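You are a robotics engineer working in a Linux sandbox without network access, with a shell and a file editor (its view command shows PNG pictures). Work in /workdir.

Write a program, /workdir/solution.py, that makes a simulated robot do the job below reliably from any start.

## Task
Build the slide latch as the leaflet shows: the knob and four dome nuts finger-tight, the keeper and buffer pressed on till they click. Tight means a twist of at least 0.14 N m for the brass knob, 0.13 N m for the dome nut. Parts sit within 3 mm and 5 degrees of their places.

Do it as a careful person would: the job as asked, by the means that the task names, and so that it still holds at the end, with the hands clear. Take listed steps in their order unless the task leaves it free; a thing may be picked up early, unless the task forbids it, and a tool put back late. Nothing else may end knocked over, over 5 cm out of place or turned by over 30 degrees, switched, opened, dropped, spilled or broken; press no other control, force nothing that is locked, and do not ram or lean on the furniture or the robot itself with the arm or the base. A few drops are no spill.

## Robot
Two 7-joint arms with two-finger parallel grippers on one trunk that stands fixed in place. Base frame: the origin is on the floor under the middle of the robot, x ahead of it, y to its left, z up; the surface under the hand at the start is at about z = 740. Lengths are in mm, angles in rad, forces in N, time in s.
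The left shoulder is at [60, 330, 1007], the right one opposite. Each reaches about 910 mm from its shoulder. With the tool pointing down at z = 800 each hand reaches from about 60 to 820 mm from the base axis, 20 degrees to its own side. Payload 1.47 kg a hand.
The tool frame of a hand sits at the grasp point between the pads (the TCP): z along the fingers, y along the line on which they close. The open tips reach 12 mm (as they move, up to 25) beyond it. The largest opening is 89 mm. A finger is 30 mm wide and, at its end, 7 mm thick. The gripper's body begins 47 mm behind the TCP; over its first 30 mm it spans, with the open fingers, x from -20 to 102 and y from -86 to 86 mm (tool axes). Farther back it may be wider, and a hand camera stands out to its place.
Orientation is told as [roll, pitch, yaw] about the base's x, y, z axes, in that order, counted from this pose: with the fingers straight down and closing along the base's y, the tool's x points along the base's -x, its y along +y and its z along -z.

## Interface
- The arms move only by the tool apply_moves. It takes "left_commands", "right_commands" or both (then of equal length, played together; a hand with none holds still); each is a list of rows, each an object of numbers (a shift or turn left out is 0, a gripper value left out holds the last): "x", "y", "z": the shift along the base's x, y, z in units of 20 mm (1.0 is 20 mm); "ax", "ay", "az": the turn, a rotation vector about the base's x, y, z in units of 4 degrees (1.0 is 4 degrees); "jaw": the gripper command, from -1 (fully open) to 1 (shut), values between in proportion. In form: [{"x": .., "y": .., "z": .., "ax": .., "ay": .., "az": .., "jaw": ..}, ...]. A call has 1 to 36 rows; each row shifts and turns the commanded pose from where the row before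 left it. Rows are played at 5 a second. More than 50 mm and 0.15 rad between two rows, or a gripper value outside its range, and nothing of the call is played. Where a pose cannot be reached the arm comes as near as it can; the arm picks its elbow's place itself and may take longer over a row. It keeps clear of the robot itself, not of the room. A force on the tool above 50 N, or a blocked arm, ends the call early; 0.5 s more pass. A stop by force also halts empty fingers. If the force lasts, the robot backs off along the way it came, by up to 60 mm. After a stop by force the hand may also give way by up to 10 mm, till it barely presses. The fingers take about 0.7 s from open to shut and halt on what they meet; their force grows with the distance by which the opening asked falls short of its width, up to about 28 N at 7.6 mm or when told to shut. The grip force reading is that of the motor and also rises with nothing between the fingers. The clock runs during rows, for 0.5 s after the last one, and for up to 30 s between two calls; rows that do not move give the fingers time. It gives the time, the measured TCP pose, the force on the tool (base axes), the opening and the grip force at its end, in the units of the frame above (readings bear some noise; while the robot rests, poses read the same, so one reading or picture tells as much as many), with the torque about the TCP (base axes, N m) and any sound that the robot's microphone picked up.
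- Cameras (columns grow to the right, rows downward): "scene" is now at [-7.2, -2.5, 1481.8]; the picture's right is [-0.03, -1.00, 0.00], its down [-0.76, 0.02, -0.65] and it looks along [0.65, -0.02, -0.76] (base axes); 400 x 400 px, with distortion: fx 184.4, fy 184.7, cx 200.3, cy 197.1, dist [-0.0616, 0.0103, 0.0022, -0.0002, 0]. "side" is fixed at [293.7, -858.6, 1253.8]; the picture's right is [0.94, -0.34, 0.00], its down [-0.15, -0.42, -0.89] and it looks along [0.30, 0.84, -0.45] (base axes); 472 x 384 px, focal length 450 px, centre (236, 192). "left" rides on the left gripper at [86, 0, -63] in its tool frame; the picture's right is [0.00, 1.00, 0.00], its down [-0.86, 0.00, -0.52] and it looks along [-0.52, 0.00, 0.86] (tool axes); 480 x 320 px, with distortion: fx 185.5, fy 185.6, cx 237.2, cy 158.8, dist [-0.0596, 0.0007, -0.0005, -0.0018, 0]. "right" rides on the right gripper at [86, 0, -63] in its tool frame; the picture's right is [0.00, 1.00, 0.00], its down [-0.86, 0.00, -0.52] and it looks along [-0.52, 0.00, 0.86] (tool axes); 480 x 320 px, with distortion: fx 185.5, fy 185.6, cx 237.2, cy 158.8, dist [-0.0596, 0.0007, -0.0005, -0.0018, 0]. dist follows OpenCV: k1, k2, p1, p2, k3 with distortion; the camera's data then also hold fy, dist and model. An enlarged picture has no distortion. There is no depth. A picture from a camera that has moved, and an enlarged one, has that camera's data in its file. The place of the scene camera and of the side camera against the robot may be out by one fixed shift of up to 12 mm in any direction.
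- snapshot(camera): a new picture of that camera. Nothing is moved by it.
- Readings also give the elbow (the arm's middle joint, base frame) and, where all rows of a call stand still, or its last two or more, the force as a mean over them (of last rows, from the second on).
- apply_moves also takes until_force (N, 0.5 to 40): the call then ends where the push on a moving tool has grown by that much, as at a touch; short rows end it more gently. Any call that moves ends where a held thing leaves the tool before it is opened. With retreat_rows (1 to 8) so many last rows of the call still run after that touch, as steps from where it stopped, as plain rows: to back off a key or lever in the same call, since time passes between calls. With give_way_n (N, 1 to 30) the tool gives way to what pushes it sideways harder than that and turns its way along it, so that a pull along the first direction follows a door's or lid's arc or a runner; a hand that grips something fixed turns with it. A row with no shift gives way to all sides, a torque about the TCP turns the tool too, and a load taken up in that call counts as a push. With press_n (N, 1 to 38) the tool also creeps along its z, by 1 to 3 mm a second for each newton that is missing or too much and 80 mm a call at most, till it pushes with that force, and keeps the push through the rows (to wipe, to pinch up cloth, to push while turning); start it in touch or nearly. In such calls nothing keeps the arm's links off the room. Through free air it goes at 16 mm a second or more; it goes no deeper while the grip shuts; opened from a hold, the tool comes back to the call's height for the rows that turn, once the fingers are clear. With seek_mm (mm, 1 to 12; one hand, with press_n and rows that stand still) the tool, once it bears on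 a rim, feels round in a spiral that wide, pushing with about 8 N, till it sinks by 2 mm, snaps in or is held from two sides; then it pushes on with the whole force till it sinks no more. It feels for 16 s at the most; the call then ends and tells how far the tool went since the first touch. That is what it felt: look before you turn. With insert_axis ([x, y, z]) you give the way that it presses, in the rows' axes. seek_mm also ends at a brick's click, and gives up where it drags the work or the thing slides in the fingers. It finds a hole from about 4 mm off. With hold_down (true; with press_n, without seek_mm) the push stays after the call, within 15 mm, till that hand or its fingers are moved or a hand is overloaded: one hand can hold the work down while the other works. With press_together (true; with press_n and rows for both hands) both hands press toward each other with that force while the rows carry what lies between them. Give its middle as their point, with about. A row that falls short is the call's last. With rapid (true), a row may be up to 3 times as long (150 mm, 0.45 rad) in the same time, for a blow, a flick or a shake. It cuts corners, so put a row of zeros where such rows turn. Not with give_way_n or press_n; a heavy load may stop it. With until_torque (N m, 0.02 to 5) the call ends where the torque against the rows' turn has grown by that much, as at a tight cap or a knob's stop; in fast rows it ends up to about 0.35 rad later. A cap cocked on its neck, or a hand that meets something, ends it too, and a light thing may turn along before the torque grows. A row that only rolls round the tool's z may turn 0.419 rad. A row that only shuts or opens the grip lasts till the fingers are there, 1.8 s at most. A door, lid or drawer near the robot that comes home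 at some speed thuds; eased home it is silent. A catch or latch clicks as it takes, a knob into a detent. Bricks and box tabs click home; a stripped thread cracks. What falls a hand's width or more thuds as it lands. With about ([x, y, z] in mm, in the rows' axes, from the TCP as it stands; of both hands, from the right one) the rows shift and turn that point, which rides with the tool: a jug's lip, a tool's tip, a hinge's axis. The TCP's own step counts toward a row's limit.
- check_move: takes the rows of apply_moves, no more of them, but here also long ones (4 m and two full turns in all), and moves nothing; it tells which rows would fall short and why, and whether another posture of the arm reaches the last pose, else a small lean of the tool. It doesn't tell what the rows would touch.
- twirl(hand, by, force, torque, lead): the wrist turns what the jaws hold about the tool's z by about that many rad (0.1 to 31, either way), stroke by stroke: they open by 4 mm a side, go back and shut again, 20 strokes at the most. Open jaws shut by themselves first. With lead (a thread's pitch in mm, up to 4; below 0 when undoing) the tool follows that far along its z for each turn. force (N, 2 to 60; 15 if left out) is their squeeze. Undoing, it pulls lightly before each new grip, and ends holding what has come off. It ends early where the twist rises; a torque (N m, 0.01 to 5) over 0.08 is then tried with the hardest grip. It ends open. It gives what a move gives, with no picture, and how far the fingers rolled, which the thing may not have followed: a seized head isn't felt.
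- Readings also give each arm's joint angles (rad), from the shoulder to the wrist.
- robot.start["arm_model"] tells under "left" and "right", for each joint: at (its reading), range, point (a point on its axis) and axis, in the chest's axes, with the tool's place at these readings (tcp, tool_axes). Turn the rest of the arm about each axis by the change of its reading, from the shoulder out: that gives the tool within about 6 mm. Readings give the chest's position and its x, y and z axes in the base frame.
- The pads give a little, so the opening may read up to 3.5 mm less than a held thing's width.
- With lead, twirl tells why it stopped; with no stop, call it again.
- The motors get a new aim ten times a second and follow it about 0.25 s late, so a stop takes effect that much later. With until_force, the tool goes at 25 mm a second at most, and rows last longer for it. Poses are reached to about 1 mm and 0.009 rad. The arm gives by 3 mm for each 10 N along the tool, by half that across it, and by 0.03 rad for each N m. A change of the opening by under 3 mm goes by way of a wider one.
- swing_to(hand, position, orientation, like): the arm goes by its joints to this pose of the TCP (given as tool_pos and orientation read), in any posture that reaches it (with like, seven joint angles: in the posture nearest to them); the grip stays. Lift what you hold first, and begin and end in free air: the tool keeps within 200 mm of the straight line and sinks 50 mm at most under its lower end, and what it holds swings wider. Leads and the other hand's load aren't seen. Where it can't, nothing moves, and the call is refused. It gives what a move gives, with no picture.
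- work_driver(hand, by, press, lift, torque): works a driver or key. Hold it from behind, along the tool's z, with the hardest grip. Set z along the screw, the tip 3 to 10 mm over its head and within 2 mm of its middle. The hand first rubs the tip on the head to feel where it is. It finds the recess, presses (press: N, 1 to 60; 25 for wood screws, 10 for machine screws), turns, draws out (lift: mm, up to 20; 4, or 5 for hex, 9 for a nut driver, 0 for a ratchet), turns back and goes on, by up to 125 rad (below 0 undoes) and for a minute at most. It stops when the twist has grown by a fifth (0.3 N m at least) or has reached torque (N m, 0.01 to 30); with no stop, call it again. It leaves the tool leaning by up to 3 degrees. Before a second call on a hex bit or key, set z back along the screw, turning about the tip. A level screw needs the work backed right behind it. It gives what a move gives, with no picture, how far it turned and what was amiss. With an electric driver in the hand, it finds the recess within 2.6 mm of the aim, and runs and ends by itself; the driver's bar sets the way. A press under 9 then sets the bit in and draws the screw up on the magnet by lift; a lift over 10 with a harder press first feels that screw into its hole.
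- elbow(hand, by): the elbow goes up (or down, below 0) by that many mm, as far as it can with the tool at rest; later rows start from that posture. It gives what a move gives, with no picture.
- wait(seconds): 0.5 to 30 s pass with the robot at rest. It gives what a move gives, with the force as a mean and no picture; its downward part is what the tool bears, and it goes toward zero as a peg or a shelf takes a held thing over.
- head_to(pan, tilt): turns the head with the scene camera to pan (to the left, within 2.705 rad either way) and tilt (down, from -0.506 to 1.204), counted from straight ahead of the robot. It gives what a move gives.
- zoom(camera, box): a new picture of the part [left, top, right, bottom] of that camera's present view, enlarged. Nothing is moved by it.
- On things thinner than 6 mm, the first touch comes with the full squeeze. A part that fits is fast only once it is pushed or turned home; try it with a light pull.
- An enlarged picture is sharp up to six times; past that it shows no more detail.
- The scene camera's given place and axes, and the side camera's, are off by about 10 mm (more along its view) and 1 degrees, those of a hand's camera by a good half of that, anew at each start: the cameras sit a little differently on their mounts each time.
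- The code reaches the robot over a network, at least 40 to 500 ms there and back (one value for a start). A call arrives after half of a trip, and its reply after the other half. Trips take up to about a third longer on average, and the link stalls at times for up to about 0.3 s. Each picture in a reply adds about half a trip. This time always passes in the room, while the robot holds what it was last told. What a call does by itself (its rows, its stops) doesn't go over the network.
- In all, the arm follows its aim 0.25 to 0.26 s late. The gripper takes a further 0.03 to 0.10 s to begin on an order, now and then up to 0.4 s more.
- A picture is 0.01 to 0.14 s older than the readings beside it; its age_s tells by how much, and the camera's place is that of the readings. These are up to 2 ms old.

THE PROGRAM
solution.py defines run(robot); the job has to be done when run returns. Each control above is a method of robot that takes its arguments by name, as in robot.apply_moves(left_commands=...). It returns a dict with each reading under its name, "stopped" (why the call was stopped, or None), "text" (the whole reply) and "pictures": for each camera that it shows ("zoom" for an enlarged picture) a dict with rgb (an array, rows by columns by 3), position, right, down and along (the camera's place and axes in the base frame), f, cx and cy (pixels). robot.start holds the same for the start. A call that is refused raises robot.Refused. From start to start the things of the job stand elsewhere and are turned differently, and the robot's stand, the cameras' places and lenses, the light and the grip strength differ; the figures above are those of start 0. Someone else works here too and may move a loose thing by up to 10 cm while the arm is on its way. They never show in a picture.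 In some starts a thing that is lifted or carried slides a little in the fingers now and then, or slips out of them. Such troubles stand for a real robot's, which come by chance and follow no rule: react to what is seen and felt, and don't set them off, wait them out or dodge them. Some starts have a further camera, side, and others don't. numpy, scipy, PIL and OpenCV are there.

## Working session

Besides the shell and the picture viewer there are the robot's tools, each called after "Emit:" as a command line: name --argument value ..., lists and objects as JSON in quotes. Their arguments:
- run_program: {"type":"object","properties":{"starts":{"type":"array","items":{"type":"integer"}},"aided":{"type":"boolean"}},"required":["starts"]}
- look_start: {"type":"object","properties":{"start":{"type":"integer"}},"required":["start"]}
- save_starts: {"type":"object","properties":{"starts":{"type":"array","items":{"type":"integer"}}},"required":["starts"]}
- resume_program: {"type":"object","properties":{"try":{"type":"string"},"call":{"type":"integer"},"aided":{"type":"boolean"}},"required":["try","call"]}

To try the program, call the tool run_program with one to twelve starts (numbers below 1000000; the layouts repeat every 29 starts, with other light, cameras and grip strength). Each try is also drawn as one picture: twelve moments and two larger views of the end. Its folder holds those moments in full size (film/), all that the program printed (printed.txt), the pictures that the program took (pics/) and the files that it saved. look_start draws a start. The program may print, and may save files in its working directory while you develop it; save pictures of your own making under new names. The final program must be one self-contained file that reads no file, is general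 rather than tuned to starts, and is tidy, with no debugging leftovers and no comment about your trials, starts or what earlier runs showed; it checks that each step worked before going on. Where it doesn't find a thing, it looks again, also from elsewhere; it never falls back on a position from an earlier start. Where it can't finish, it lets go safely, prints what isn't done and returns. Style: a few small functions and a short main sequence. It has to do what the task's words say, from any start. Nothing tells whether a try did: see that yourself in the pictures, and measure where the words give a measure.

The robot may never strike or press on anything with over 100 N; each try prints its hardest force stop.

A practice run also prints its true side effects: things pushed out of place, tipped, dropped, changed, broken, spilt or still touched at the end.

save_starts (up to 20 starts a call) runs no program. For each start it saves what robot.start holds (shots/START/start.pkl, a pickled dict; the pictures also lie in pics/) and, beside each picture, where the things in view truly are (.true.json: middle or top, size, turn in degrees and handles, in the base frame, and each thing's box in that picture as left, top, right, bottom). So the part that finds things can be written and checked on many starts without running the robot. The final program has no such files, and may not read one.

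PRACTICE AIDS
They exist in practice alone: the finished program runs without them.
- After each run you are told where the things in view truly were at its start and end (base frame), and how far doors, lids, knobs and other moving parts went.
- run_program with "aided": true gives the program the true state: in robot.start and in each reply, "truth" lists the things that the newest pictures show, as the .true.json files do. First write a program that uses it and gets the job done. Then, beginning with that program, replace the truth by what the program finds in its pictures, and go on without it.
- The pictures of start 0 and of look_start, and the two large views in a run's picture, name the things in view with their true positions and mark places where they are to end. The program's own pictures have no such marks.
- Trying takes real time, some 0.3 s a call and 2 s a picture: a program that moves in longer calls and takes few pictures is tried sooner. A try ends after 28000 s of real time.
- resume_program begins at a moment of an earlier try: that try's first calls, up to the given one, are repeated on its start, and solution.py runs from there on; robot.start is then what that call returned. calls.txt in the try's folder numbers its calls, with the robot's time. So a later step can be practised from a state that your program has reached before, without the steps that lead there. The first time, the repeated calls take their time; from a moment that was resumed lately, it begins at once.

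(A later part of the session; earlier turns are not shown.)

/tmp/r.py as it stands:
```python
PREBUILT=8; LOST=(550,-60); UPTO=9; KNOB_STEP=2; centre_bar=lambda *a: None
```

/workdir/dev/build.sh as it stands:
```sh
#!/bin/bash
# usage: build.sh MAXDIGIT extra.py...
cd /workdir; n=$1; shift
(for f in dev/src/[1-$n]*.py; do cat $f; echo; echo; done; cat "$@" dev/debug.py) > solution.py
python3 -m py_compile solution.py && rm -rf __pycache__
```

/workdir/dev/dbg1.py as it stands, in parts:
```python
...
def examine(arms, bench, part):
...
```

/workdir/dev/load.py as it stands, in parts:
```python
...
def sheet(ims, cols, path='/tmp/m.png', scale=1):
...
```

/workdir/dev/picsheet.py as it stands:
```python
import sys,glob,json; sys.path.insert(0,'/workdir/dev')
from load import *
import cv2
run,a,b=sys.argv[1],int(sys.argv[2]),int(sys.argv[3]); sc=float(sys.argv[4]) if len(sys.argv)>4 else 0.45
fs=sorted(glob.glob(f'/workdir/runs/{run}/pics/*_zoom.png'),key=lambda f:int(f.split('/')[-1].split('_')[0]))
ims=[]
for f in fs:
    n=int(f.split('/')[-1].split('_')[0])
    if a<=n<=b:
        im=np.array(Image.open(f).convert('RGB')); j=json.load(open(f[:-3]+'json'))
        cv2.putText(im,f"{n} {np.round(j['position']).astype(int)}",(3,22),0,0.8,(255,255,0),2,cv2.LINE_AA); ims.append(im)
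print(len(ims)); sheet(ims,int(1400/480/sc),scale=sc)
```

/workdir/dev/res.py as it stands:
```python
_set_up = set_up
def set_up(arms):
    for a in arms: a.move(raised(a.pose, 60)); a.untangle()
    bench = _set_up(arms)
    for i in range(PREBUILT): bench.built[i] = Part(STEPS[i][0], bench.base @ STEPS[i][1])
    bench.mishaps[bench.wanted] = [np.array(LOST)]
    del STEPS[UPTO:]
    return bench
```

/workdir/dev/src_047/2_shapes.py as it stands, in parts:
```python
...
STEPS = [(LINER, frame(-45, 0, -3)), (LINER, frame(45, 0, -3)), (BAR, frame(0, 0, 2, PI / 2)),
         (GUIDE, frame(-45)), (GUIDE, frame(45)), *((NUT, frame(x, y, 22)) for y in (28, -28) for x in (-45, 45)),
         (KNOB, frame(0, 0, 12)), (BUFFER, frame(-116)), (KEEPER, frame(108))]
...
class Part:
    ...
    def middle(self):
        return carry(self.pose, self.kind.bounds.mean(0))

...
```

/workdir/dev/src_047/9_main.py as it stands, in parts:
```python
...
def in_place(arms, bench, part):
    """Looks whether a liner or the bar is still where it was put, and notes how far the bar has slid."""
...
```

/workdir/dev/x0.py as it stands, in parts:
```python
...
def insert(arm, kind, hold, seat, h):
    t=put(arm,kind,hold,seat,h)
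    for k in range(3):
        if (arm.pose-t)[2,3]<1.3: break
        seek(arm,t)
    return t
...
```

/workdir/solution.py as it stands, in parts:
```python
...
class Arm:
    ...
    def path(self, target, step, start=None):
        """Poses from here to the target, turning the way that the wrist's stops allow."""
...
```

Emit:
run_program --starts '[21,22,23,24,25,26,27,28,145,176]'

```text
start 21: the program ran to its end; ended at 1359 s after 687 calls; force stops 0; side effects: none; picture: runs/047_start21/film.png
truly, at the start (base frame, mm): nylon liner middle [418.0, 20.0, 748.0], turned -37.0 degrees; bolt guide middle [661.0, 129.0, 751.0], turned -180.0 degrees; nylon liner middle [419.0, 319.0, 748.0], turned 171.0 degrees; bolt guide middle [447.0, 196.0, 751.0], turned -138.0 degrees; slide bar middle [469.0, -31.0, 748.0], turned 87.0 degrees; brass knob middle [653.0, -91.0, 760.0], turned -46.0 degrees; dome nut middle [388.0, -117.0, 749.0], turned 176.0 degrees; dome nut middle [354.0, -224.0, 749.0], turned 52.0 degrees; dome nut middle [338.0, -131.0, 749.0], turned 55.0 degrees; dome nut middle [471.0, -224.0, 749.0], turned 161.0 degrees; brass keeper middle [551.0, -192.0, 751.0], turned -134.0 degrees; rubber buffer middle [590.0, 211.0, 749.0], turned 27.0 degrees; cracked wheel middle [495.0, 430.0, 751.0], turned -90.0 degrees
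truly, at the end (base frame, mm): nylon liner middle [575.0, 65.0, 780.0], turned -90.0 degrees; bolt guide middle [575.0, -25.0, 786.0], turned -91.0 degrees; nylon liner middle [575.0, -25.0, 780.0], turned 89.0 degrees; bolt guide middle [575.0, 65.0, 786.0], turned -91.0 degrees; slide bar middle [575.0, 20.0, 785.0], turned 89.0 degrees; brass knob middle [575.0, 20.0, 807.0], turned 57.0 degrees; dome nut middle [603.0, 65.0, 806.0], turned 16.0 degrees; dome nut middle [547.0, -25.0, 806.0], turned -168.0 degrees; dome nut middle [547.0, 65.0, 806.0], turned 134.0 degrees; dome nut middle [603.0, -25.0, 806.0], turned -75.0 degrees; brass keeper middle [575.0, -88.0, 786.0], turned -90.0 degrees; rubber buffer middle [575.0, 136.0, 784.0], turned -28.0 degrees; combination spanner middle [410.0, 595.0, 757.0], turned -90.0 degrees; spanner rest middle [410.0, 595.0, 747.0], turned -90.0 degrees; cracked wheel middle [495.0, 430.0, 751.0], turned -90.0 degrees; axle nut middle [570.0, 541.0, 826.0], turned -90.0 degrees

start 22: the program ran to its end; ended at 1273 s after 656 calls; force stops 0; side effects: none; picture: runs/047_start22/film.png
truly, at the start (base frame, mm): nylon liner middle [753.0, 63.0, 748.0], turned 83.0 degrees; bolt guide middle [671.0, 262.0, 751.0], turned -96.0 degrees; nylon liner middle [558.0, 93.0, 748.0], turned -61.0 degrees; bolt guide middle [579.0, 367.0, 751.0], turned 22.0 degrees; slide bar middle [481.0, 147.0, 748.0], turned 88.0 degrees; brass knob middle [605.0, -182.0, 760.0], turned -73.0 degrees; dome nut middle [751.0, -197.0, 749.0], turned -160.0 degrees; dome nut middle [700.0, -239.0, 749.0], turned -144.0 degrees; dome nut middle [569.0, 149.0, 749.0], turned -44.0 degrees; dome nut middle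 [466.0, 23.0, 749.0], turned 126.0 degrees; brass keeper middle [581.0, -13.0, 751.0], turned 117.0 degrees; rubber buffer middle [588.0, 269.0, 749.0], turned 50.0 degrees; cracked wheel middle [595.0, 480.0, 751.0], turned -90.0 degrees; axle nut middle [670.0, 591.0, 826.0], turned -90.0 degrees; combination spanner middle [510.0, 645.0, 757.0], turned -90.0 degrees; cheek plate middle [670.0, 623.0, 818.0], turned -90.0 degrees
truly, at the end (base frame, mm): nylon liner middle [675.0, 25.0, 780.0], turned 90.0 degrees; bolt guide middle [675.0, 25.0, 786.0], turned -90.0 degrees; nylon liner middle [675.0, 115.0, 780.0], turned -91.0 degrees; bolt guide middle [674.0, 116.0, 786.0], turned 90.0 degrees; slide bar middle [675.0, 70.0, 785.0], turned 89.0 degrees; brass knob middle [675.0, 70.0, 807.0], turned -1.0 degrees; dome nut middle [647.0, 25.0, 806.0], turned -48.0 degrees; dome nut middle [647.0, 115.0, 806.0], turned 15.0 degrees; dome nut middle [703.0, 25.0, 806.0], turned 73.0 degrees; dome nut middle [703.0, 115.0, 806.0], turned -107.0 degrees; brass keeper middle [675.0, -38.0, 786.0], turned 90.0 degrees; rubber buffer middle [675.0, 186.0, 784.0], turned -10.0 degrees; combination spanner middle [510.0, 645.0, 757.0], turned -90.0 degrees; spanner rest middle [510.0, 645.0, 747.0], turned -90.0 degrees; cracked wheel middle [595.0, 480.0, 751.0], turned -90.0 degrees; axle nut middle [670.0, 591.0, 826.0], turned -90.0 degrees
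Trouble: the left hand did not get where it should (stopped in row 3 (left hand): the held thing left the tool; the commanded pose is now the measured one).

start 23: the program ran to its end; ended at 1545 s after 904 calls; force stops 0; side effects: none; picture: runs/047_start23/film.png
truly, at the start (base frame, mm): nylon liner middle [697.0, 109.0, 748.0], turned 89.0 degrees; bolt guide middle [659.0, 192.0, 751.0], turned -112.0 degrees; nylon liner middle [412.0, 141.0, 748.0], turned -143.0 degrees; bolt guide middle [500.0, 234.0, 751.0], turned -33.0 degrees; slide bar middle [461.0, -13.0, 748.0], turned 134.0 degrees; brass knob middle [515.0, -346.0, 760.0], turned 134.0 degrees; dome nut middle [444.0, -305.0, 749.0], turned -165.0 degrees; dome nut middle [438.0, -345.0, 749.0], turned 61.0 degrees; dome nut middle [543.0, -112.0, 749.0], turned 73.0 degrees; dome nut middle [733.0, -284.0, 749.0], turned -40.0 degrees; brass keeper middle [477.0, -175.0, 751.0], turned 8.0 degrees
truly, at the end (base frame, mm): nylon liner middle [624.0, -125.0, 780.0], turned 90.0 degrees; bolt guide middle [625.0, -125.0, 786.0], turned -91.0 degrees; nylon liner middle [625.0, -35.0, 780.0], turned -91.0 degrees; bolt guide middle [625.0, -35.0, 786.0], turned -91.0 degrees; slide bar middle [625.0, -80.0, 785.0], turned -91.0 degrees; brass knob middle [625.0, -80.0, 807.0], turned -153.0 degrees; dome nut middle [653.0, -125.0, 806.0], turned -79.0 degrees; dome nut middle [597.0, -35.0, 806.0], turned -134.0 degrees; dome nut middle [653.0, -35.0, 806.0], turned 47.0 degrees; dome nut middle [597.0, -125.0, 806.0], turned 165.0 degrees; brass keeper middle [625.0, -188.0, 786.0], turned -90.0 degrees; rubber buffer middle [625.0, 36.0, 784.0], turned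 -98.0 degrees; combination spanner middle [460.0, 495.0, 757.0], turned -90.0 degrees; spanner rest middle [460.0, 495.0, 747.0], turned -90.0 degrees; axle nut middle [620.0, 505.0, 826.0], turned -90.0 degrees; axle nut middle [620.0, 441.0, 826.0], turned -90.0 degrees
Trouble: the dome nut is not between the pads as it should be.

start 24: the program ran to its end; ended at 1251 s after 696 calls; force stops 0; side effects: none; picture: runs/047_start24/film.png
truly, at the start (base frame, mm): nylon liner middle [523.0, 20.0, 748.0], turned 111.0 degrees; bolt guide middle [529.0, -69.0, 751.0], turned -145.0 degrees; nylon liner middle [614.0, 355.0, 748.0], turned -157.0 degrees; bolt guide middle [660.0, 220.0, 751.0], turned 20.0 degrees; slide bar middle [553.0, 188.0, 748.0], turned -99.0 degrees; brass knob middle [768.0, -98.0, 760.0], turned 134.0 degrees; dome nut middle [604.0, 20.0, 749.0], turned -62.0 degrees; dome nut middle [565.0, -239.0, 749.0], turned 4.0 degrees; dome nut middle [466.0, -126.0, 749.0], turned 1.0 degrees; dome nut middle [610.0, 76.0, 749.0], turned 77.0 degrees; brass keeper middle [696.0, -258.0, 751.0], turned -76.0 degrees; rubber buffer middle [804.0, 341.0, 749.0], turned -2.0 degrees; cracked wheel middle [595.0, 430.0, 751.0], turned -90.0 degrees
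truly, at the end (base frame, mm): nylon liner middle [675.0, 65.0, 780.0], turned 90.0 degrees; bolt guide middle [674.0, 65.0, 786.0], turned -90.0 degrees; nylon liner middle [675.0, -25.0, 780.0], turned -90.0 degrees; bolt guide middle [675.0, -25.0, 786.0], turned 89.0 degrees; slide bar middle [675.0, 20.0, 785.0], turned -90.0 degrees; brass knob middle [675.0, 20.0, 807.0], turned -180.0 degrees; dome nut middle [647.0, 65.0, 806.0], turned 13.0 degrees; dome nut middle [703.0, -25.0, 806.0], turned 163.0 degrees; dome nut middle [703.0, 65.0, 806.0], turned 134.0 degrees; dome nut middle [647.0, -25.0, 806.0], turned -79.0 degrees; brass keeper middle [675.0, -88.0, 786.0], turned -90.0 degrees; rubber buffer middle [675.0, 136.0, 784.0], turned -1.0 degrees; combination spanner middle [510.0, 595.0, 757.0], turned -90.0 degrees; spanner rest middle [510.0, 595.0, 747.0], turned -90.0 degrees; cracked wheel middle [595.0, 430.0, 751.0], turned -90.0 degrees; axle nut middle [670.0, 541.0, 826.0], turned -90.0 degrees
Trouble: the fingers missed the dome nut.

start 25: the program ran to its end; ended at 1226 s after 699 calls; force stops 0; side effects: none; picture: runs/047_start25/film.png
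truly, at the start (base frame, mm): nylon liner middle [765.0, 70.0, 748.0], turned -4.0 degrees; bolt guide middle [579.0, 49.0, 751.0], turned 43.0 degrees; nylon liner middle [468.0, 53.0, 748.0], turned 167.0 degrees; bolt guide middle [649.0, 213.0, 751.0], turned -93.0 degrees; slide bar middle [524.0, -89.0, 748.0], turned -5.0 degrees; brass knob middle [503.0, -340.0, 760.0], turned 73.0 degrees; dome nut middle [548.0, -146.0, 749.0], turned 159.0 degrees; dome nut middle [760.0, -393.0, 749.0], turned -143.0 degrees; dome nut middle [610.0, -275.0, 749.0], turned -113.0 degrees; dome nut middle [586.0, -318.0, 749.0], turned 12.0 degrees; brass keeper middle [459.0, -263.0, 751.0], turned 0.0 degrees; rubber buffer middle [555.0, -243.0, 749.0], turned 95.0 degrees; cracked wheel middle [595.0, 280.0, 751.0], turned -90.0 degrees
truly, at the end (base frame, mm): nylon liner middle [675.0, -176.0, 780.0], turned 90.0 degrees; bolt guide middle [674.0, -85.0, 786.0], turned 90.0 degrees; nylon liner middle [675.0, -85.0, 780.0], turned 90.0 degrees; bolt guide middle [674.0, -175.0, 786.0], turned -90.0 degrees; slide bar middle [675.0, -130.0, 785.0], turned 89.0 degrees; brass knob middle [675.0, -130.0, 807.0], turned 151.0 degrees; dome nut middle [703.0, -85.0, 806.0], turned -77.0 degrees; dome nut middle [647.0, -85.0, 806.0], turned -18.0 degrees; dome nut middle [647.0, -175.0, 806.0], turned 102.0 degrees; dome nut middle [703.0, -175.0, 806.0], turned 162.0 degrees; brass keeper middle [675.0, -238.0, 786.0], turned -90.0 degrees; rubber buffer middle [675.0, -14.0, 784.0], turned 155.0 degrees; combination spanner middle [510.0, 445.0, 757.0], turned -90.0 degrees; spanner rest middle [510.0, 445.0, 747.0], turned -90.0 degrees; scrap tray middle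 [520.0, 670.0, 754.0], turned -90.0 degrees; axle nut middle [670.0, 455.0, 826.0], turned -90.0 degrees

start 26: the program ran to its end; ended at 1662 s after 830 calls; force stops 0; side effects: none; picture: runs/047_start26/film.png
truly, at the start (base frame, mm): nylon liner middle [554.0, 86.0, 748.0], turned 67.0 degrees; bolt guide middle [748.0, 91.0, 751.0], turned -179.0 degrees; nylon liner middle [626.0, 211.0, 748.0], turned -32.0 degrees; bolt guide middle [720.0, 239.0, 751.0], turned 70.0 degrees; slide bar middle [475.0, 124.0, 748.0], turned -90.0 degrees; brass knob middle [745.0, -46.0, 760.0], turned 163.0 degrees; dome nut middle [579.0, -182.0, 749.0], turned 160.0 degrees; dome nut middle [448.0, -252.0, 749.0], turned 140.0 degrees; dome nut middle [578.0, -17.0, 749.0], turned 1.0 degrees; dome nut middle [487.0, -99.0, 749.0], turned 155.0 degrees; brass keeper middle [780.0, -255.0, 751.0], turned 62.0 degrees; rubber buffer middle [430.0, -25.0, 749.0], turned -169.0 degrees; cracked wheel middle [595.0, 430.0, 751.0], turned -90.0 degrees
truly, at the end (base frame, mm): nylon liner middle [676.0, 64.0, 780.0], turned 90.0 degrees; bolt guide middle [675.0, -25.0, 786.0], turned 90.0 degrees; nylon liner middle [675.0, -25.0, 780.0], turned -91.0 degrees; bolt guide middle [675.0, 66.0, 786.0], turned -90.0 degrees; slide bar middle [675.0, 20.0, 785.0], turned -91.0 degrees; brass knob middle [675.0, 20.0, 807.0], turned -82.0 degrees; dome nut middle [647.0, -25.0, 806.0], turned -76.0 degrees; dome nut middle [703.0, -25.0, 806.0], turned -74.0 degrees; dome nut middle [647.0, 65.0, 806.0], turned 134.0 degrees; dome nut middle [703.0, 65.0, 806.0], turned -105.0 degrees; brass keeper middle [675.0, -88.0, 786.0], turned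 90.0 degrees; rubber buffer middle [675.0, 136.0, 784.0], turned 157.0 degrees; combination spanner middle [510.0, 595.0, 757.0], turned -90.0 degrees; spanner rest middle [510.0, 595.0, 747.0], turned -90.0 degrees; cracked wheel middle [595.0, 430.0, 751.0], turned -90.0 degrees; axle nut middle [670.0, 541.0, 826.0], turned -90.0 degrees
Trouble: the right hand did not get where it should (stopped in row 11 (right hand): the held thing left the tool; the commanded pose is now the measured one).

start 27: the program ran to its end; ended at 1489 s after 732 calls; force stops 0; side effects: none; picture: runs/047_start27/film.png
truly, at the start (base frame, mm): nylon liner middle [711.0, 140.0, 748.0], turned 114.0 degrees; bolt guide middle [697.0, 216.0, 751.0], turned -96.0 degrees; nylon liner middle [549.0, 280.0, 748.0], turned 140.0 degrees; bolt guide middle [589.0, 72.0, 751.0], turned -162.0 degrees; slide bar middle [632.0, -192.0, 748.0], turned -89.0 degrees; brass knob middle [838.0, -268.0, 760.0], turned -61.0 degrees; dome nut middle [502.0, -275.0, 749.0], turned 39.0 degrees; dome nut middle [521.0, -325.0, 749.0], turned -157.0 degrees; dome nut middle [582.0, -89.0, 749.0], turned -75.0 degrees; dome nut middle [615.0, -29.0, 749.0], turned 104.0 degrees; brass keeper middle [777.0, -283.0, 751.0], turned 15.0 degrees; rubber buffer middle [598.0, 146.0, 749.0], turned 103.0 degrees
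truly, at the end (base frame, mm): nylon liner middle [725.0, -125.0, 780.0], turned -91.0 degrees; bolt guide middle [725.0, -125.0, 786.0], turned -90.0 degrees; nylon liner middle [725.0, -35.0, 780.0], turned 89.0 degrees; bolt guide middle [725.0, -36.0, 786.0], turned 90.0 degrees; slide bar middle [725.0, -80.0, 785.0], turned -91.0 degrees; brass knob middle [725.0, -80.0, 807.0], turned 13.0 degrees; dome nut middle [697.0, -35.0, 806.0], turned 162.0 degrees; dome nut middle [753.0, -35.0, 806.0], turned -15.0 degrees; dome nut middle [753.0, -125.0, 806.0], turned 43.0 degrees; dome nut middle [697.0, -125.0, 806.0], turned -138.0 degrees; brass keeper middle [725.0, -188.0, 786.0], turned 90.0 degrees; rubber buffer middle [725.0, 36.0, 784.0], turned 163.0 degrees; combination spanner middle [560.0, 495.0, 757.0], turned -90.0 degrees; spanner rest middle [560.0, 495.0, 747.0], turned -90.0 degrees; scrap tray middle [570.0, 720.0, 754.0], turned -90.0 degrees; cracked wheel middle [645.0, 330.0, 751.0], turned -90.0 degrees

start 28: the program ran to its end; ended at 1054 s after 592 calls; force stops 0; side effects: none; picture: runs/047_start28/film.png
truly, at the start (base frame, mm): nylon liner middle [498.0, 51.0, 748.0], turned -144.0 degrees; bolt guide middle [687.0, 72.0, 751.0], turned 152.0 degrees; nylon liner middle [564.0, -139.0, 748.0], turned 156.0 degrees; bolt guide middle [675.0, 172.0, 751.0], turned 117.0 degrees; slide bar middle [511.0, 223.0, 748.0], turned -180.0 degrees; brass knob middle [791.0, -180.0, 760.0], turned -64.0 degrees; dome nut middle [656.0, -404.0, 749.0], turned 97.0 degrees; dome nut middle [438.0, -170.0, 749.0], turned 86.0 degrees; dome nut middle [852.0, -392.0, 749.0], turned 130.0 degrees; dome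 nut middle [424.0, -366.0, 749.0], turned -7.0 degrees; brass keeper middle [755.0, -353.0, 751.0], turned 57.0 degrees; rubber buffer middle [627.0, 70.0, 749.0], turned 124.0 degrees; cracked wheel middle [595.0, 280.0, 751.0], turned -90.0 degrees; axle nut middle [670.0, 391.0, 826.0], turned -90.0 degrees; combination spanner middle [510.0, 445.0, 757.0], turned -90.0 degrees
truly, at the end (base frame, mm): nylon liner middle [675.0, -175.0, 780.0], turned 90.0 degrees; bolt guide middle [675.0, -85.0, 786.0], turned 89.0 degrees; nylon liner middle [676.0, -85.0, 780.0], turned 90.0 degrees; bolt guide middle [675.0, -175.0, 786.0], turned 90.0 degrees; slide bar middle [675.0, -130.0, 785.0], turned -91.0 degrees; brass knob middle [675.0, -130.0, 807.0], turned 10.0 degrees; dome nut middle [647.0, -85.0, 806.0], turned -138.0 degrees; dome nut middle [703.0, -85.0, 806.0], turned -137.0 degrees; dome nut middle [647.0, -175.0, 806.0], turned -77.0 degrees; dome nut middle [703.0, -175.0, 806.0], turned 103.0 degrees; brass keeper middle [675.0, -238.0, 786.0], turned 90.0 degrees; rubber buffer middle [675.0, -14.0, 784.0], turned 94.0 degrees; combination spanner middle [510.0, 445.0, 757.0], turned -90.0 degrees; spanner rest middle [510.0, 445.0, 747.0], turned -90.0 degrees; scrap tray middle [520.0, 670.0, 754.0], turned -90.0 degrees; axle nut middle [670.0, 455.0, 826.0], turned -90.0 degrees

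start 145: the program ran to its end; ended at 1199 s after 622 calls; force stops 0; side effects: none; picture: runs/047_start145/film.png
truly, at the start (base frame, mm): nylon liner middle [495.0, -68.0, 748.0], turned -167.0 degrees; bolt guide middle [716.0, 259.0, 751.0], turned -80.0 degrees; nylon liner middle [610.0, 223.0, 748.0], turned -26.0 degrees; bolt guide middle [467.0, 253.0, 751.0], turned -43.0 degrees; slide bar middle [531.0, 64.0, 748.0], turned -3.0 degrees; brass knob middle [578.0, -161.0, 760.0], turned 136.0 degrees; dome nut middle [737.0, -402.0, 749.0], turned -113.0 degrees; dome nut middle [532.0, -271.0, 749.0], turned 36.0 degrees; dome nut middle [454.0, -375.0, 749.0], turned -82.0 degrees; dome nut middle [767.0, -38.0, 749.0], turned -167.0 degrees; brass keeper middle [634.0, -304.0, 751.0], turned -136.0 degrees; rubber buffer middle [500.0, -149.0, 749.0], turned 167.0 degrees; cracked wheel middle [595.0, 330.0, 751.0], turned -90.0 degrees; axle nut middle [670.0, 441.0, 826.0], turned -90.0 degrees; combination spanner middle [510.0, 495.0, 757.0], turned -90.0 degrees
truly, at the end (base frame, mm): nylon liner middle [675.0, -35.0, 780.0], turned 89.0 degrees; bolt guide middle [675.0, -125.0, 786.0], turned -90.0 degrees; nylon liner middle [675.0, -125.0, 780.0], turned -90.0 degrees; bolt guide middle [674.0, -34.0, 786.0], turned -90.0 degrees; slide bar middle [675.0, -79.0, 785.0], turned 89.0 degrees; brass knob middle [675.0, -79.0, 807.0], turned -179.0 degrees; dome nut middle [647.0, -35.0, 806.0], turned 43.0 degrees; dome nut middle [703.0, -125.0, 806.0], turned 163.0 degrees; dome nut middle [703.0, -35.0, 806.0], turned 45.0 degrees; dome nut middle [647.0, -125.0, 806.0], turned -76.0 degrees; brass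 keeper middle [675.0, -188.0, 786.0], turned -90.0 degrees; rubber buffer middle [675.0, 36.0, 784.0], turned 167.0 degrees; combination spanner middle [510.0, 495.0, 757.0], turned -90.0 degrees; spanner rest middle [510.0, 495.0, 747.0], turned -90.0 degrees; axle nut middle [670.0, 505.0, 826.0], turned -90.0 degrees; axle nut middle [670.0, 441.0, 826.0], turned -90.0 degrees
Trouble: the liner is not where it was.

start 176: the program ran to its end; ended at 1348 s after 619 calls; force stops 0; side effects: none; picture: runs/047_start176/film.png
truly, at the start (base frame, mm): nylon liner middle [498.0, -185.0, 748.0], turned -69.0 degrees; bolt guide middle [598.0, 157.0, 751.0], turned 73.0 degrees; nylon liner middle [492.0, 84.0, 748.0], turned 67.0 degrees; bolt guide middle [729.0, 297.0, 751.0], turned -17.0 degrees; slide bar middle [480.0, 232.0, 748.0], turned 99.0 degrees; brass knob middle [746.0, -33.0, 760.0], turned -78.0 degrees; dome nut middle [522.0, -294.0, 749.0], turned 81.0 degrees; dome nut middle [579.0, -131.0, 749.0], turned -59.0 degrees; dome nut middle [714.0, -315.0, 749.0], turned -118.0 degrees; dome nut middle [584.0, 18.0, 749.0], turned 110.0 degrees; brass keeper middle [621.0, -243.0, 751.0], turned 105.0 degrees; rubber buffer middle [715.0, 149.0, 749.0], turned -90.0 degrees
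truly, at the end (base frame, mm): nylon liner middle [675.0, -75.0, 780.0], turned -91.0 degrees; bolt guide middle [675.0, 15.0, 786.0], turned 90.0 degrees; nylon liner middle [675.0, 15.0, 780.0], turned 90.0 degrees; bolt guide middle [675.0, -75.0, 786.0], turned -91.0 degrees; slide bar middle [675.0, -29.0, 785.0], turned 89.0 degrees; brass knob middle [675.0, -29.0, 807.0], turned -4.0 degrees; dome nut middle [703.0, -75.0, 806.0], turned -136.0 degrees; dome nut middle [647.0, 15.0, 806.0], turned 72.0 degrees; dome nut middle [647.0, -75.0, 806.0], turned 42.0 degrees; dome nut middle [703.0, 15.0, 806.0], turned -167.0 degrees; brass keeper middle [675.0, -138.0, 786.0], turned 90.0 degrees; rubber buffer middle [675.0, 86.0, 784.0], turned -60.0 degrees; combination spanner middle [510.0, 545.0, 757.0], turned -90.0 degrees; spanner rest middle [510.0, 545.0, 747.0], turned -90.0 degrees; cracked wheel middle [595.0, 380.0, 751.0], turned -90.0 degrees; cheek plate middle [670.0, 523.0, 818.0], turned -90.0 degrees
```

```bash
cd /workdir; cmp solution.py dev/final_047.py && echo same; grep -H "" runs/047_*/printed.txt | cut -c1-130; python3 - <<'EOF'
import sys,glob; sys.path.insert(0,'/workdir/dev')
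from load import *
import cv2
ims=[]
for s in (21,22,23,24,25,26,27,28,145,176):
    f=sorted(glob.glob(f'/workdir/runs/047_start{s}/pics/*_zoom.png'),key=lambda f:int(f.split('/')[-1].split('_')[0]))[-1]
    im=np.array(Image.open(f).convert('RGB')); cv2.putText(im,str(s),(3,26),0,0.9,(255,255,0),2,cv2.LINE_AA); ims.append(im)
sheet(ims,4,'/tmp/end.png',0.7)
EOF
python3 dev/picsheet.py 047_start24 280 520 0.36; cp /tmp/m.png /tmp/m24.png; python3 dev/picsheet.py 047_start23 330 800 0.3
```

```text
same
runs/047_start145/printed.txt:Trouble: the liner is not where it was.
runs/047_start22/printed.txt:Trouble: the left hand did not get where it should (stopped in row 3 (left hand): the held thing left
runs/047_start23/printed.txt:Trouble: the dome nut is not between the pads as it should be.
runs/047_start24/printed.txt:Trouble: the fingers missed the dome nut.
runs/047_start26/printed.txt:Trouble: the right hand did not get where it should (stopped in row 11 (right hand): the held thing l
26
49
```

View /tmp/end.png

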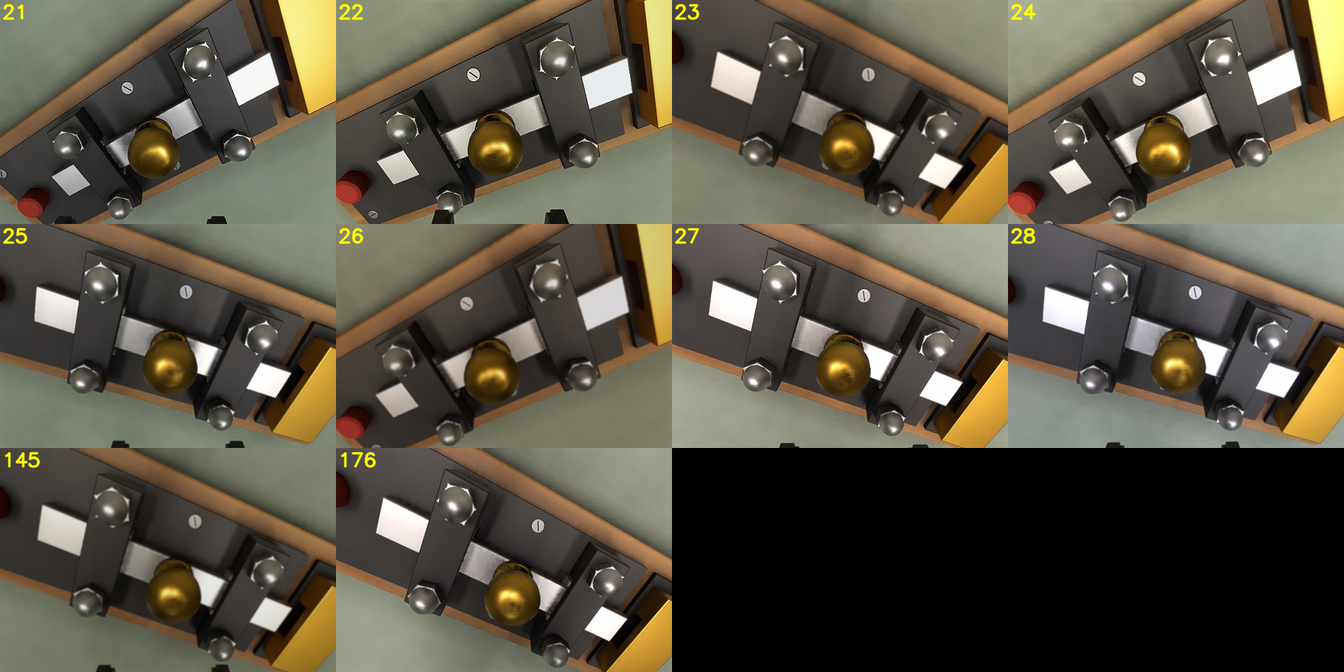

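View /tmp/m.png

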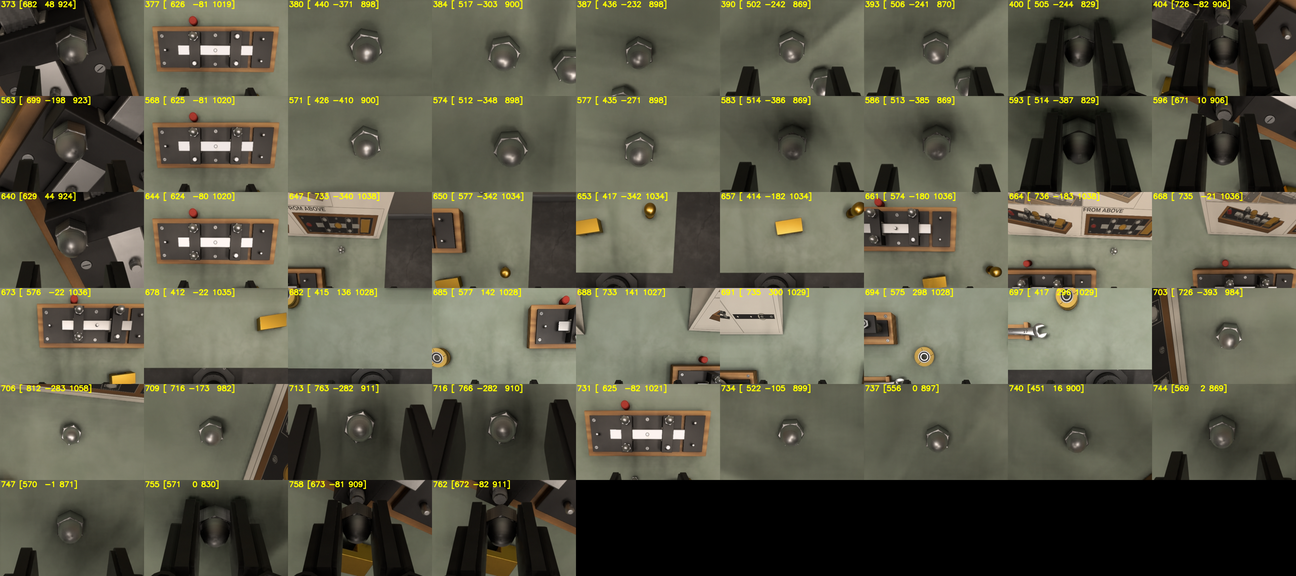

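View /tmp/m24.png

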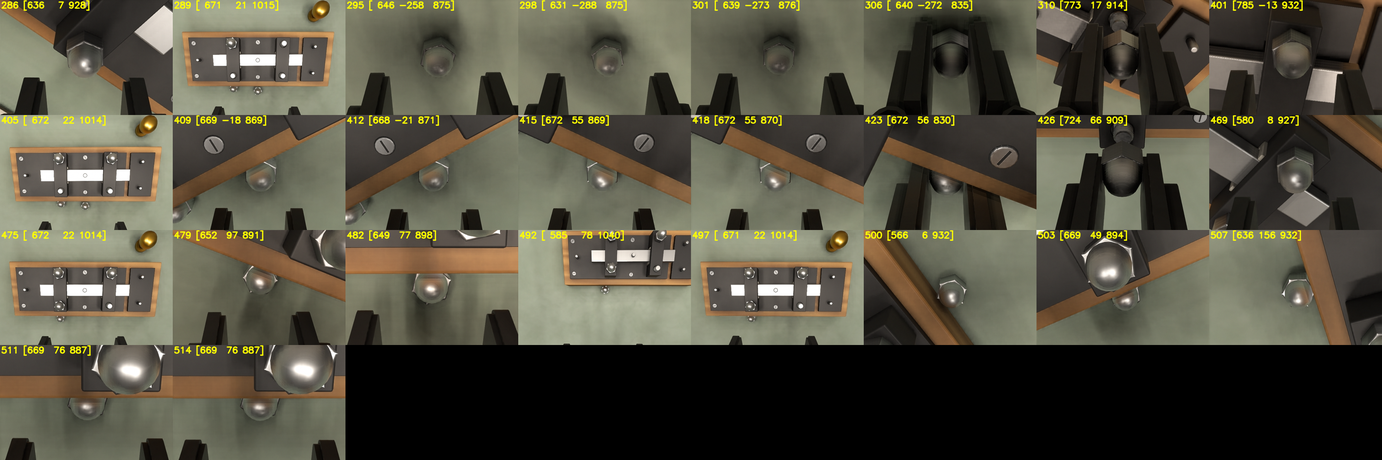

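```bash
cd /workdir; echo 'PREBUILT=2; LOST=(575,-30); UPTO=3; KNOB_STEP=2; centre_bar=lambda *a: None' > /tmp/r.py; cat > /tmp/r2.py <<'EOF'
_set_up2 = set_up
def set_up(arms):
    bench = _set_up2(arms); bench.mishaps.clear()
    for step in list(bench.built):
        if not in_place(arms, bench, bench.built[step]):
            bench.mishaps.setdefault(STEPS[step][0], []).append(bench.built[step].middle[:2])
            examine(arms, bench, bench.built.pop(step))
    del STEPS[2:]
    globals()['KNOB_STEP'] = 1
    return bench
EOF
dev/build.sh 9 dev/dbg1.py /tmp/r.py dev/res.py /tmp/r2.py; grep -E "^\[1(7[0-9]|8[0-3])\]" runs/041_start130/debug.txt | cut -c1-120
```

```text
[170]   closed 22.1 22 -2.4 0.83 WaistGrip
[171]   pull False [0.2 0.4 8. ] [ 0.3  1.4 -3. ] []
[172]   aside [421.4  -18.48] drop 0.4 tilt 141 152 hand 0.86
[177] STEP 2 slide bar round 3 t 374.6
[183]   changes [[565. -74. 787.]
```

Emit:
resume_program --try "041_start130" --call 182 --aided true

```text
start 130: the program ran to its end; ended at 1000 s after 268 calls; force stops 0; side effects: none; picture: runs/048_start130/film.png
truly, at the start (base frame, mm): nylon liner middle [342.0, 181.0, 748.0], turned -146.0 degrees; bolt guide middle [435.0, 87.0, 751.0], turned 92.0 degrees; nylon liner middle [533.0, 278.0, 748.0], turned -27.0 degrees; bolt guide middle [526.0, 183.0, 751.0], turned 49.0 degrees; slide bar middle [417.0, -38.0, 748.0], turned 81.0 degrees; brass knob middle [662.0, -56.0, 760.0], turned 108.0 degrees; dome nut middle [496.0, -44.0, 749.0], turned -35.0 degrees; dome nut middle [449.0, -230.0, 749.0], turned -67.0 degrees; dome nut middle [364.0, -251.0, 749.0], turned 177.0 degrees; dome nut middle [640.0, -320.0, 749.0], turned -49.0 degrees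; brass keeper middle [614.0, -256.0, 751.0], turned -73.0 degrees; rubber buffer middle [341.0, 99.0, 749.0], turned -164.0 degrees; cracked wheel middle [495.0, 380.0, 751.0], turned -90.0 degrees; axle nut middle [570.0, 491.0, 826.0], turned -90.0 degrees; cheek plate middle [570.0, 523.0, 818.0], turned -90.0 degrees; combination spanner middle [410.0, 545.0, 757.0], turned -90.0 degrees
truly, at the end (base frame, mm): nylon liner middle [576.0, 15.0, 780.0], turned 90.0 degrees; bolt guide middle [435.0, 87.0, 751.0], turned 92.0 degrees; nylon liner middle [576.0, -75.0, 780.0], turned -90.0 degrees; bolt guide middle [526.0, 183.0, 751.0], turned 49.0 degrees; slide bar middle [424.0, -17.0, 748.0], turned 134.0 degrees; brass knob middle [662.0, -56.0, 760.0], turned 108.0 degrees; dome nut middle [496.0, -44.0, 749.0], turned -35.0 degrees; dome nut middle [449.0, -230.0, 749.0], turned -67.0 degrees; dome nut middle [364.0, -251.0, 749.0], turned 177.0 degrees; dome nut middle [640.0, -320.0, 749.0], turned -49.0 degrees; brass keeper middle [614.0, -256.0, 751.0], turned -73.0 degrees; rubber buffer middle [341.0, 99.0, 749.0], turned -164.0 degrees; combination spanner middle [410.0, 545.0, 757.0], turned -90.0 degrees; spanner rest middle [410.0, 545.0, 747.0], turned -90.0 degrees; axle nut middle [570.0, 491.0, 826.0], turned -90.0 degrees; cheek plate middle [570.0, 523.0, 818.0], turned -90.0 degrees
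RESULT ok worst 1.1 t 999.4
calls 268 pictures 64 real s 381
```

```bash
cd /workdir; grep -v "? rest\|stroke \|creep" runs/048_start130/debug.txt | cut -c1-170 | head -60; echo 'PREBUILT=8; LOST=(652,-148); UPTO=9; KNOB_STEP=2; centre_bar=lambda *a: None' > /tmp/r.py; dev/build.sh 9 dev/dbg1.py /tmp/r.py dev/res.py
```

```text
[23] calibrated right 5 0.98 [ 5.88 -3.63 -2.46 -6.29 -9.91 -8.98 -1.55 -2.18  0.39 -0.67]
[40] calibrated left 5 0.96 [ 4.8   2.84  8.45  3.78 -1.82 -6.82 -0.12 -0.02 -0.    0.03]
[40] base [574.9  -30.16 775.39] -0.2333717100111432
[60] survey [('dome nut', 367, -248), ('dome nut', 448, -227), ('guide', 420, -20), ('liner', 470, -67), ('dome nut', 496, -43), ('dome nut', 641, -319), ('keeper', 613, 
[64]   in place liner 0.75 [-0.26  3.01  0.  ]
[73]   examined liner 0.74 [578.71  14.93 781.28] tilt 7
[73]     truth [579.0, 15.0, 782.0] tilt 7 yaw -88.0 guess [575.  15. 780.] 15s
[78]   in place liner 0.8 [0.59 5.46 0.  ]
[87]   examined liner 0.78 [581.13 -75.55 781.86] tilt 7
[87]     truth [581.0, -76.0, 782.0] tilt 7 yaw -90.0 guess [575. -75. 780.] 15s
[87] STEP 0 liner round 1 t 560.2
[90]   changes []
[101]   examined liner 0.73 [578.68  14.93 781.35] tilt 6
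[101]     truth [579.0, 15.0, 782.0] tilt 7 yaw -88.0 guess [579.  15. 781.] 19s
[112]   examined liner 0.7 [581.1  -75.66 781.83] tilt 7
[112]     truth [581.0, -76.0, 782.0] tilt 7 yaw -90.0 guess [581. -76. 782.] 22s
[117]   closed 23.7 24 -0.1 0.03 WaistGrip
[118]   pull False [ 0.  -0.2  8.1] [ 0.  -0.2 -0.5] []
[119]   aside [464.9    4.92] drop -0.7 tilt 0 0 hand 0.1
[123] STEP 0 liner round 2 t 667.6
[129]   changes [[581. -74. 787.]]
[139]   examined liner 0.72 [578.84  14.87 781.29] tilt 6
[139]     truth [579.0, 15.0, 782.0] tilt 7 yaw -88.0 guess [579.  15. 781.] 17s
[150]   examined liner 0.04 [579.7  -74.07 780.74] tilt 6
[150]     truth [579.0, 15.0, 782.0] tilt 7 yaw -88.0 guess [581. -74. 783.] 20s
[156]   closed 23.8 24 -0.1 0.01 WaistGrip
[157]   pull False [0.1 0.  8.9] [0.2 0.  0.6] []
[158]   aside [384.9  -55.08] drop -0.7 tilt 0 0 hand 0.1
[162] STEP 0 liner round 3 t 773.8
[167]   changes [[581. -74. 787.]
 [578.  14. 787.]]
[176]   examined liner 0.0 [574.09 -73.62 772.75] tilt 177
[176]     truth [464.0, 4.0, 748.0] tilt 0 yaw 0.0 guess [581. -74. 783.] 12s
[187]   examined liner 0.03 [577.27  13.64 772.79] tilt 176
[187]     truth [464.0, 4.0, 748.0] tilt 0 yaw 0.0 guess [578.  14. 783.] 18s
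[198]   examined liner 0.92 [385.7  -54.63 748.03] tilt 1
[198]     truth [385.0, -55.0, 748.0] tilt 0 yaw 0.0 guess [385. -55. 748.] 18s
[202]   spot liner left [385.62 -54.68] 0.95 [-0.08 -0.05] -0.0 tilt 0 cost 0.4
[205]   spot liner left [385.65 -54.64] 0.95 [0.03 0.04] 0.0 tilt 0 cost 0.4
[208]   closed 23.7 24 0 0.01 Grip
[210]   taken 23.7 22.0 0.94 [ 0.28 -0.1   0.19]
[213]   in hand 0.94 0.94 [-0.02 -0.01 -0.08] [-0.01  0.04 -0.15]
[215]   lower 5 [ 0.37  0.23 -0.51] [-0.1 -1.   0.9] []
[219]   seen 0.96 [ 0.86  0.07 -0.34] [ 0.1  -1.74  5.61]
[219] STEP 1 liner round 1 t 901.6
[223]   changes []
[233]   examined liner 0.92 [464.55   4.16 747.71] tilt 0
[233]     truth [464.0, 4.0, 748.0] tilt 0 yaw 0.0 guess [465.   5. 748.] 18s
[238]   spot liner right [464.82   3.84] 0.98 [ 0.27 -0.32] -0.0 tilt 0 cost 0.4
[241]   spot liner right [464.76   4.23] 0.97 [-0.06  0.39] 0.0 tilt 0 cost 0.4
[246]   closed 24.0 24 0 0.0 Grip
[248]   taken 24.0 22.0 0.92 [-0.36  0.22  0.49]
[251]   in hand 0.92 0.92 [-0.07  0.05 -0.04] [ 0.12 -9.04 -0.03]
[258]   lower 5 [ 0.08  0.15 -0.34] [0.9 0.  0.7] []
[262]   seen 0.97 [ 0.71  0.25 -0.4 ] [ 0.53 -1.26 -2.22]
[268] !! RESULT ok worst 1.1 t 999.4
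[268] !! calls 268 pictures 64 real s 381
```

Emit:
resume_program --try "041_start181" --call 953 --aided true

```text
start 181: the program ran to its end; ended at 2511 s after 168 calls; force stops 0; side effects: none; picture: runs/049_start181/film.png
truly, at the start (base frame, mm): nylon liner middle [832.0, 167.0, 748.0], turned -57.0 degrees; bolt guide middle [724.0, 111.0, 751.0], turned 57.0 degrees; nylon liner middle [641.0, 16.0, 748.0], turned -76.0 degrees; bolt guide middle [615.0, 93.0, 751.0], turned 152.0 degrees; slide bar middle [814.0, -107.0, 748.0], turned 103.0 degrees; brass knob middle [641.0, -146.0, 760.0], turned 44.0 degrees; dome nut middle [594.0, -339.0, 749.0], turned -156.0 degrees; dome nut middle [598.0, -67.0, 749.0], turned -158.0 degrees; dome nut middle [526.0, -180.0, 749.0], turned -43.0 degrees; dome nut middle [551.0, -92.0, 749.0], turned -98.0 degrees; brass keeper middle [747.0, -336.0, 751.0], turned 112.0 degrees; rubber buffer middle [562.0, -247.0, 749.0], turned 86.0 degrees; cracked wheel middle [645.0, 280.0, 751.0], turned -90.0 degrees; combination spanner middle [560.0, 445.0, 757.0], turned -90.0 degrees; spanner rest middle [560.0, 445.0, 747.0], turned -90.0 degrees; cheek plate middle [720.0, 423.0, 818.0], turned -90.0 degrees
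truly, at the end (base frame, mm): nylon liner middle [725.0, -176.0, 780.0], turned -90.0 degrees; bolt guide middle [724.0, -85.0, 786.0], turned 89.0 degrees; nylon liner middle [725.0, -85.0, 780.0], turned -90.0 degrees; bolt guide middle [725.0, -175.0, 786.0], turned -91.0 degrees; slide bar middle [725.0, -130.0, 785.0], turned -90.0 degrees; brass knob middle [641.0, -146.0, 760.0], turned 44.0 degrees; dome nut middle [753.0, -85.0, 806.0], turned -16.0 degrees; dome nut middle [753.0, -175.0, 806.0], turned -17.0 degrees; dome nut middle [697.0, -85.0, 806.0], turned 103.0 degrees; dome nut middle [697.0, -175.0, 806.0], turned -77.0 degrees; brass keeper middle [747.0, -336.0, 751.0], turned 112.0 degrees; rubber buffer middle [562.0, -247.0, 749.0], turned 86.0 degrees; combination spanner middle [560.0, 445.0, 757.0], turned -90.0 degrees; spanner rest middle [560.0, 445.0, 747.0], turned -90.0 degrees; scrap tray middle [570.0, 670.0, 754.0], turned -90.0 degrees; axle nut middle [720.0, 455.0, 826.0], turned -90.0 degrees
RESULT ok worst 1.2 t 2511.3
calls 168 pictures 34 real s 262
```

```bash
cd /workdir; cp dev/final_047.py solution.py; cmp solution.py runs/047_start21/solution.py && echo "restored: identical to the tested file"; grep -v "? rest\|stroke \|creep" runs/049_start181/debug.txt | cut -c1-170 | head -40; grep -n "#" solution.py | grep -v "# ----" | sed 's/.*# /# /'
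```

```text
restored: identical to the tested file
[37] calibrated right 5 0.85 [ 0.06  6.24 -2.5   6.42  5.26 -5.99 -1.82  7.31 -0.6   5.71]
[54] calibrated left 5 0.76 [ 2.61 -5.73  7.85  1.63  8.95  8.95  0.03  0.02  0.    0.02]
[54] base [ 725.1 -130.   774.4] -1.6627761563787757
[73] survey [('buffer', 563, -248), ('knob', 641, -147), ('dome nut', 660, -179), ('keeper', 747, -336)]
[73] STEP 8 dome nut round 1 t 2266.0
[78]   changes []
[87]   examined dome nut 0.86 [ 657.89 -177.18  749.41] tilt 3
[87]     truth [658.0, -177.0, 749.0] tilt 0 yaw 132.0 guess [ 660. -179.  749.] 21s
[87]   drag right [ 649.58 -180.63  783.66] 0.0 [-21.21 -21.21   0.  ]
[90]   bears [ 2.12  0.33 -0.46] [-0.3 -0.6  0.9]
[91]   dragged [-18.88 -20.07  -0.86] [0.6 1.1 4.6]
[92] STEP 8 dome nut round 2 t 2323.8
[97]   changes []
[106]   examined dome nut 0.84 [ 640.71 -194.39  749.54] tilt 5
[106]     truth [641.0, -195.0, 749.0] tilt 0 yaw 132.0 guess [ 647. -189.  749.] 17s
[111]   spot dome nut right [ 640.88 -194.48] 0.82 [ 0.17 -0.09] -0.0 tilt 0 cost 0.7
[114]   spot dome nut right [ 640.61 -194.42] 0.82 [-0.27  0.06] -0.01 tilt 0 cost 0.7
[118]   closed 16.9 17 0 0.0 Grip
[120]   taken 16.9 27.4 0.78 [ 0.01 -0.51  0.5 ]
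[123]   in hand 0.8 0.78 [0.1  0.03 0.05] [ 0.04 15.44 -0.02]
[127]   lower 4 [-0.25  0.6   7.46] [0.1 0.3 0.6] []
[128]   turned [0.06 0.53 7.26] [-4.3  1.6  3.2]
[132]   pull True [0. 0. 0.] [-0.4 -0.3 -1.1] []
[134]   strokes right 0 240
[157]   tight after 4.63 turns
[160]   seen 0.89 [ 0.35  0.29 -0.14] [-0.35 -0.29 -0.88]
[168] !! RESULT ok worst 1.2 t 2511.3
[168] !! calls 168 pictures 34 real s 262
# a picture or a fit that makes no sense counts as well
# the tangent of an edge, the normal of the skin
# how far from the pads' middle the part may sit
# how far from the part's middle the fingers meet
# by how much the jaws open to let go
# the height over its seat at which it is still clear of it
# the height at which it is taken when it has fallen
# the other ways in which it can lie
# how far the bar is rolled over when it rests on its stud and one edge
# across the thickness of a rolled-over bar
# how often in a row the fingers failed to get hold of it
# from shoulder to wrist, with the elbow still a little bent
# by step
# for each kind, the places where something went wrong with such a part
# places on the base that have changed for no known reason
# the places where a part was looked for in vain, during the present step
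# the poses at which a hand has taken hold, during the present step
# of the base, before the present step
# by which a thread is started
# how far above a grip the hand stops to look
# the cost of setting a part down and taking it up again
# how far it is shifted along the pads
# by how much the open jaws are wider than the handle
# how far the tips reach beyond the waist
# by how much the pads will turn the part as it is lifted
# the part's pose, seen from a level place between the finger tips
# how often the part must be set down on the way to its seat
# a nut's flanks mirror the table
# to let go
# how much of its edges showed when it was taken
# N m
# the most that one step may take
```

```bash
cd /workdir && cmp solution.py dev/final_047.py && echo identical && wc -l solution.py && python3 -m py_compile solution.py && echo compiles && grep -nE "open\(|pickle|truth|np\.load|imread|imwrite" solution.py | head
```

```text
identical
1982 solution.py
compiles
```

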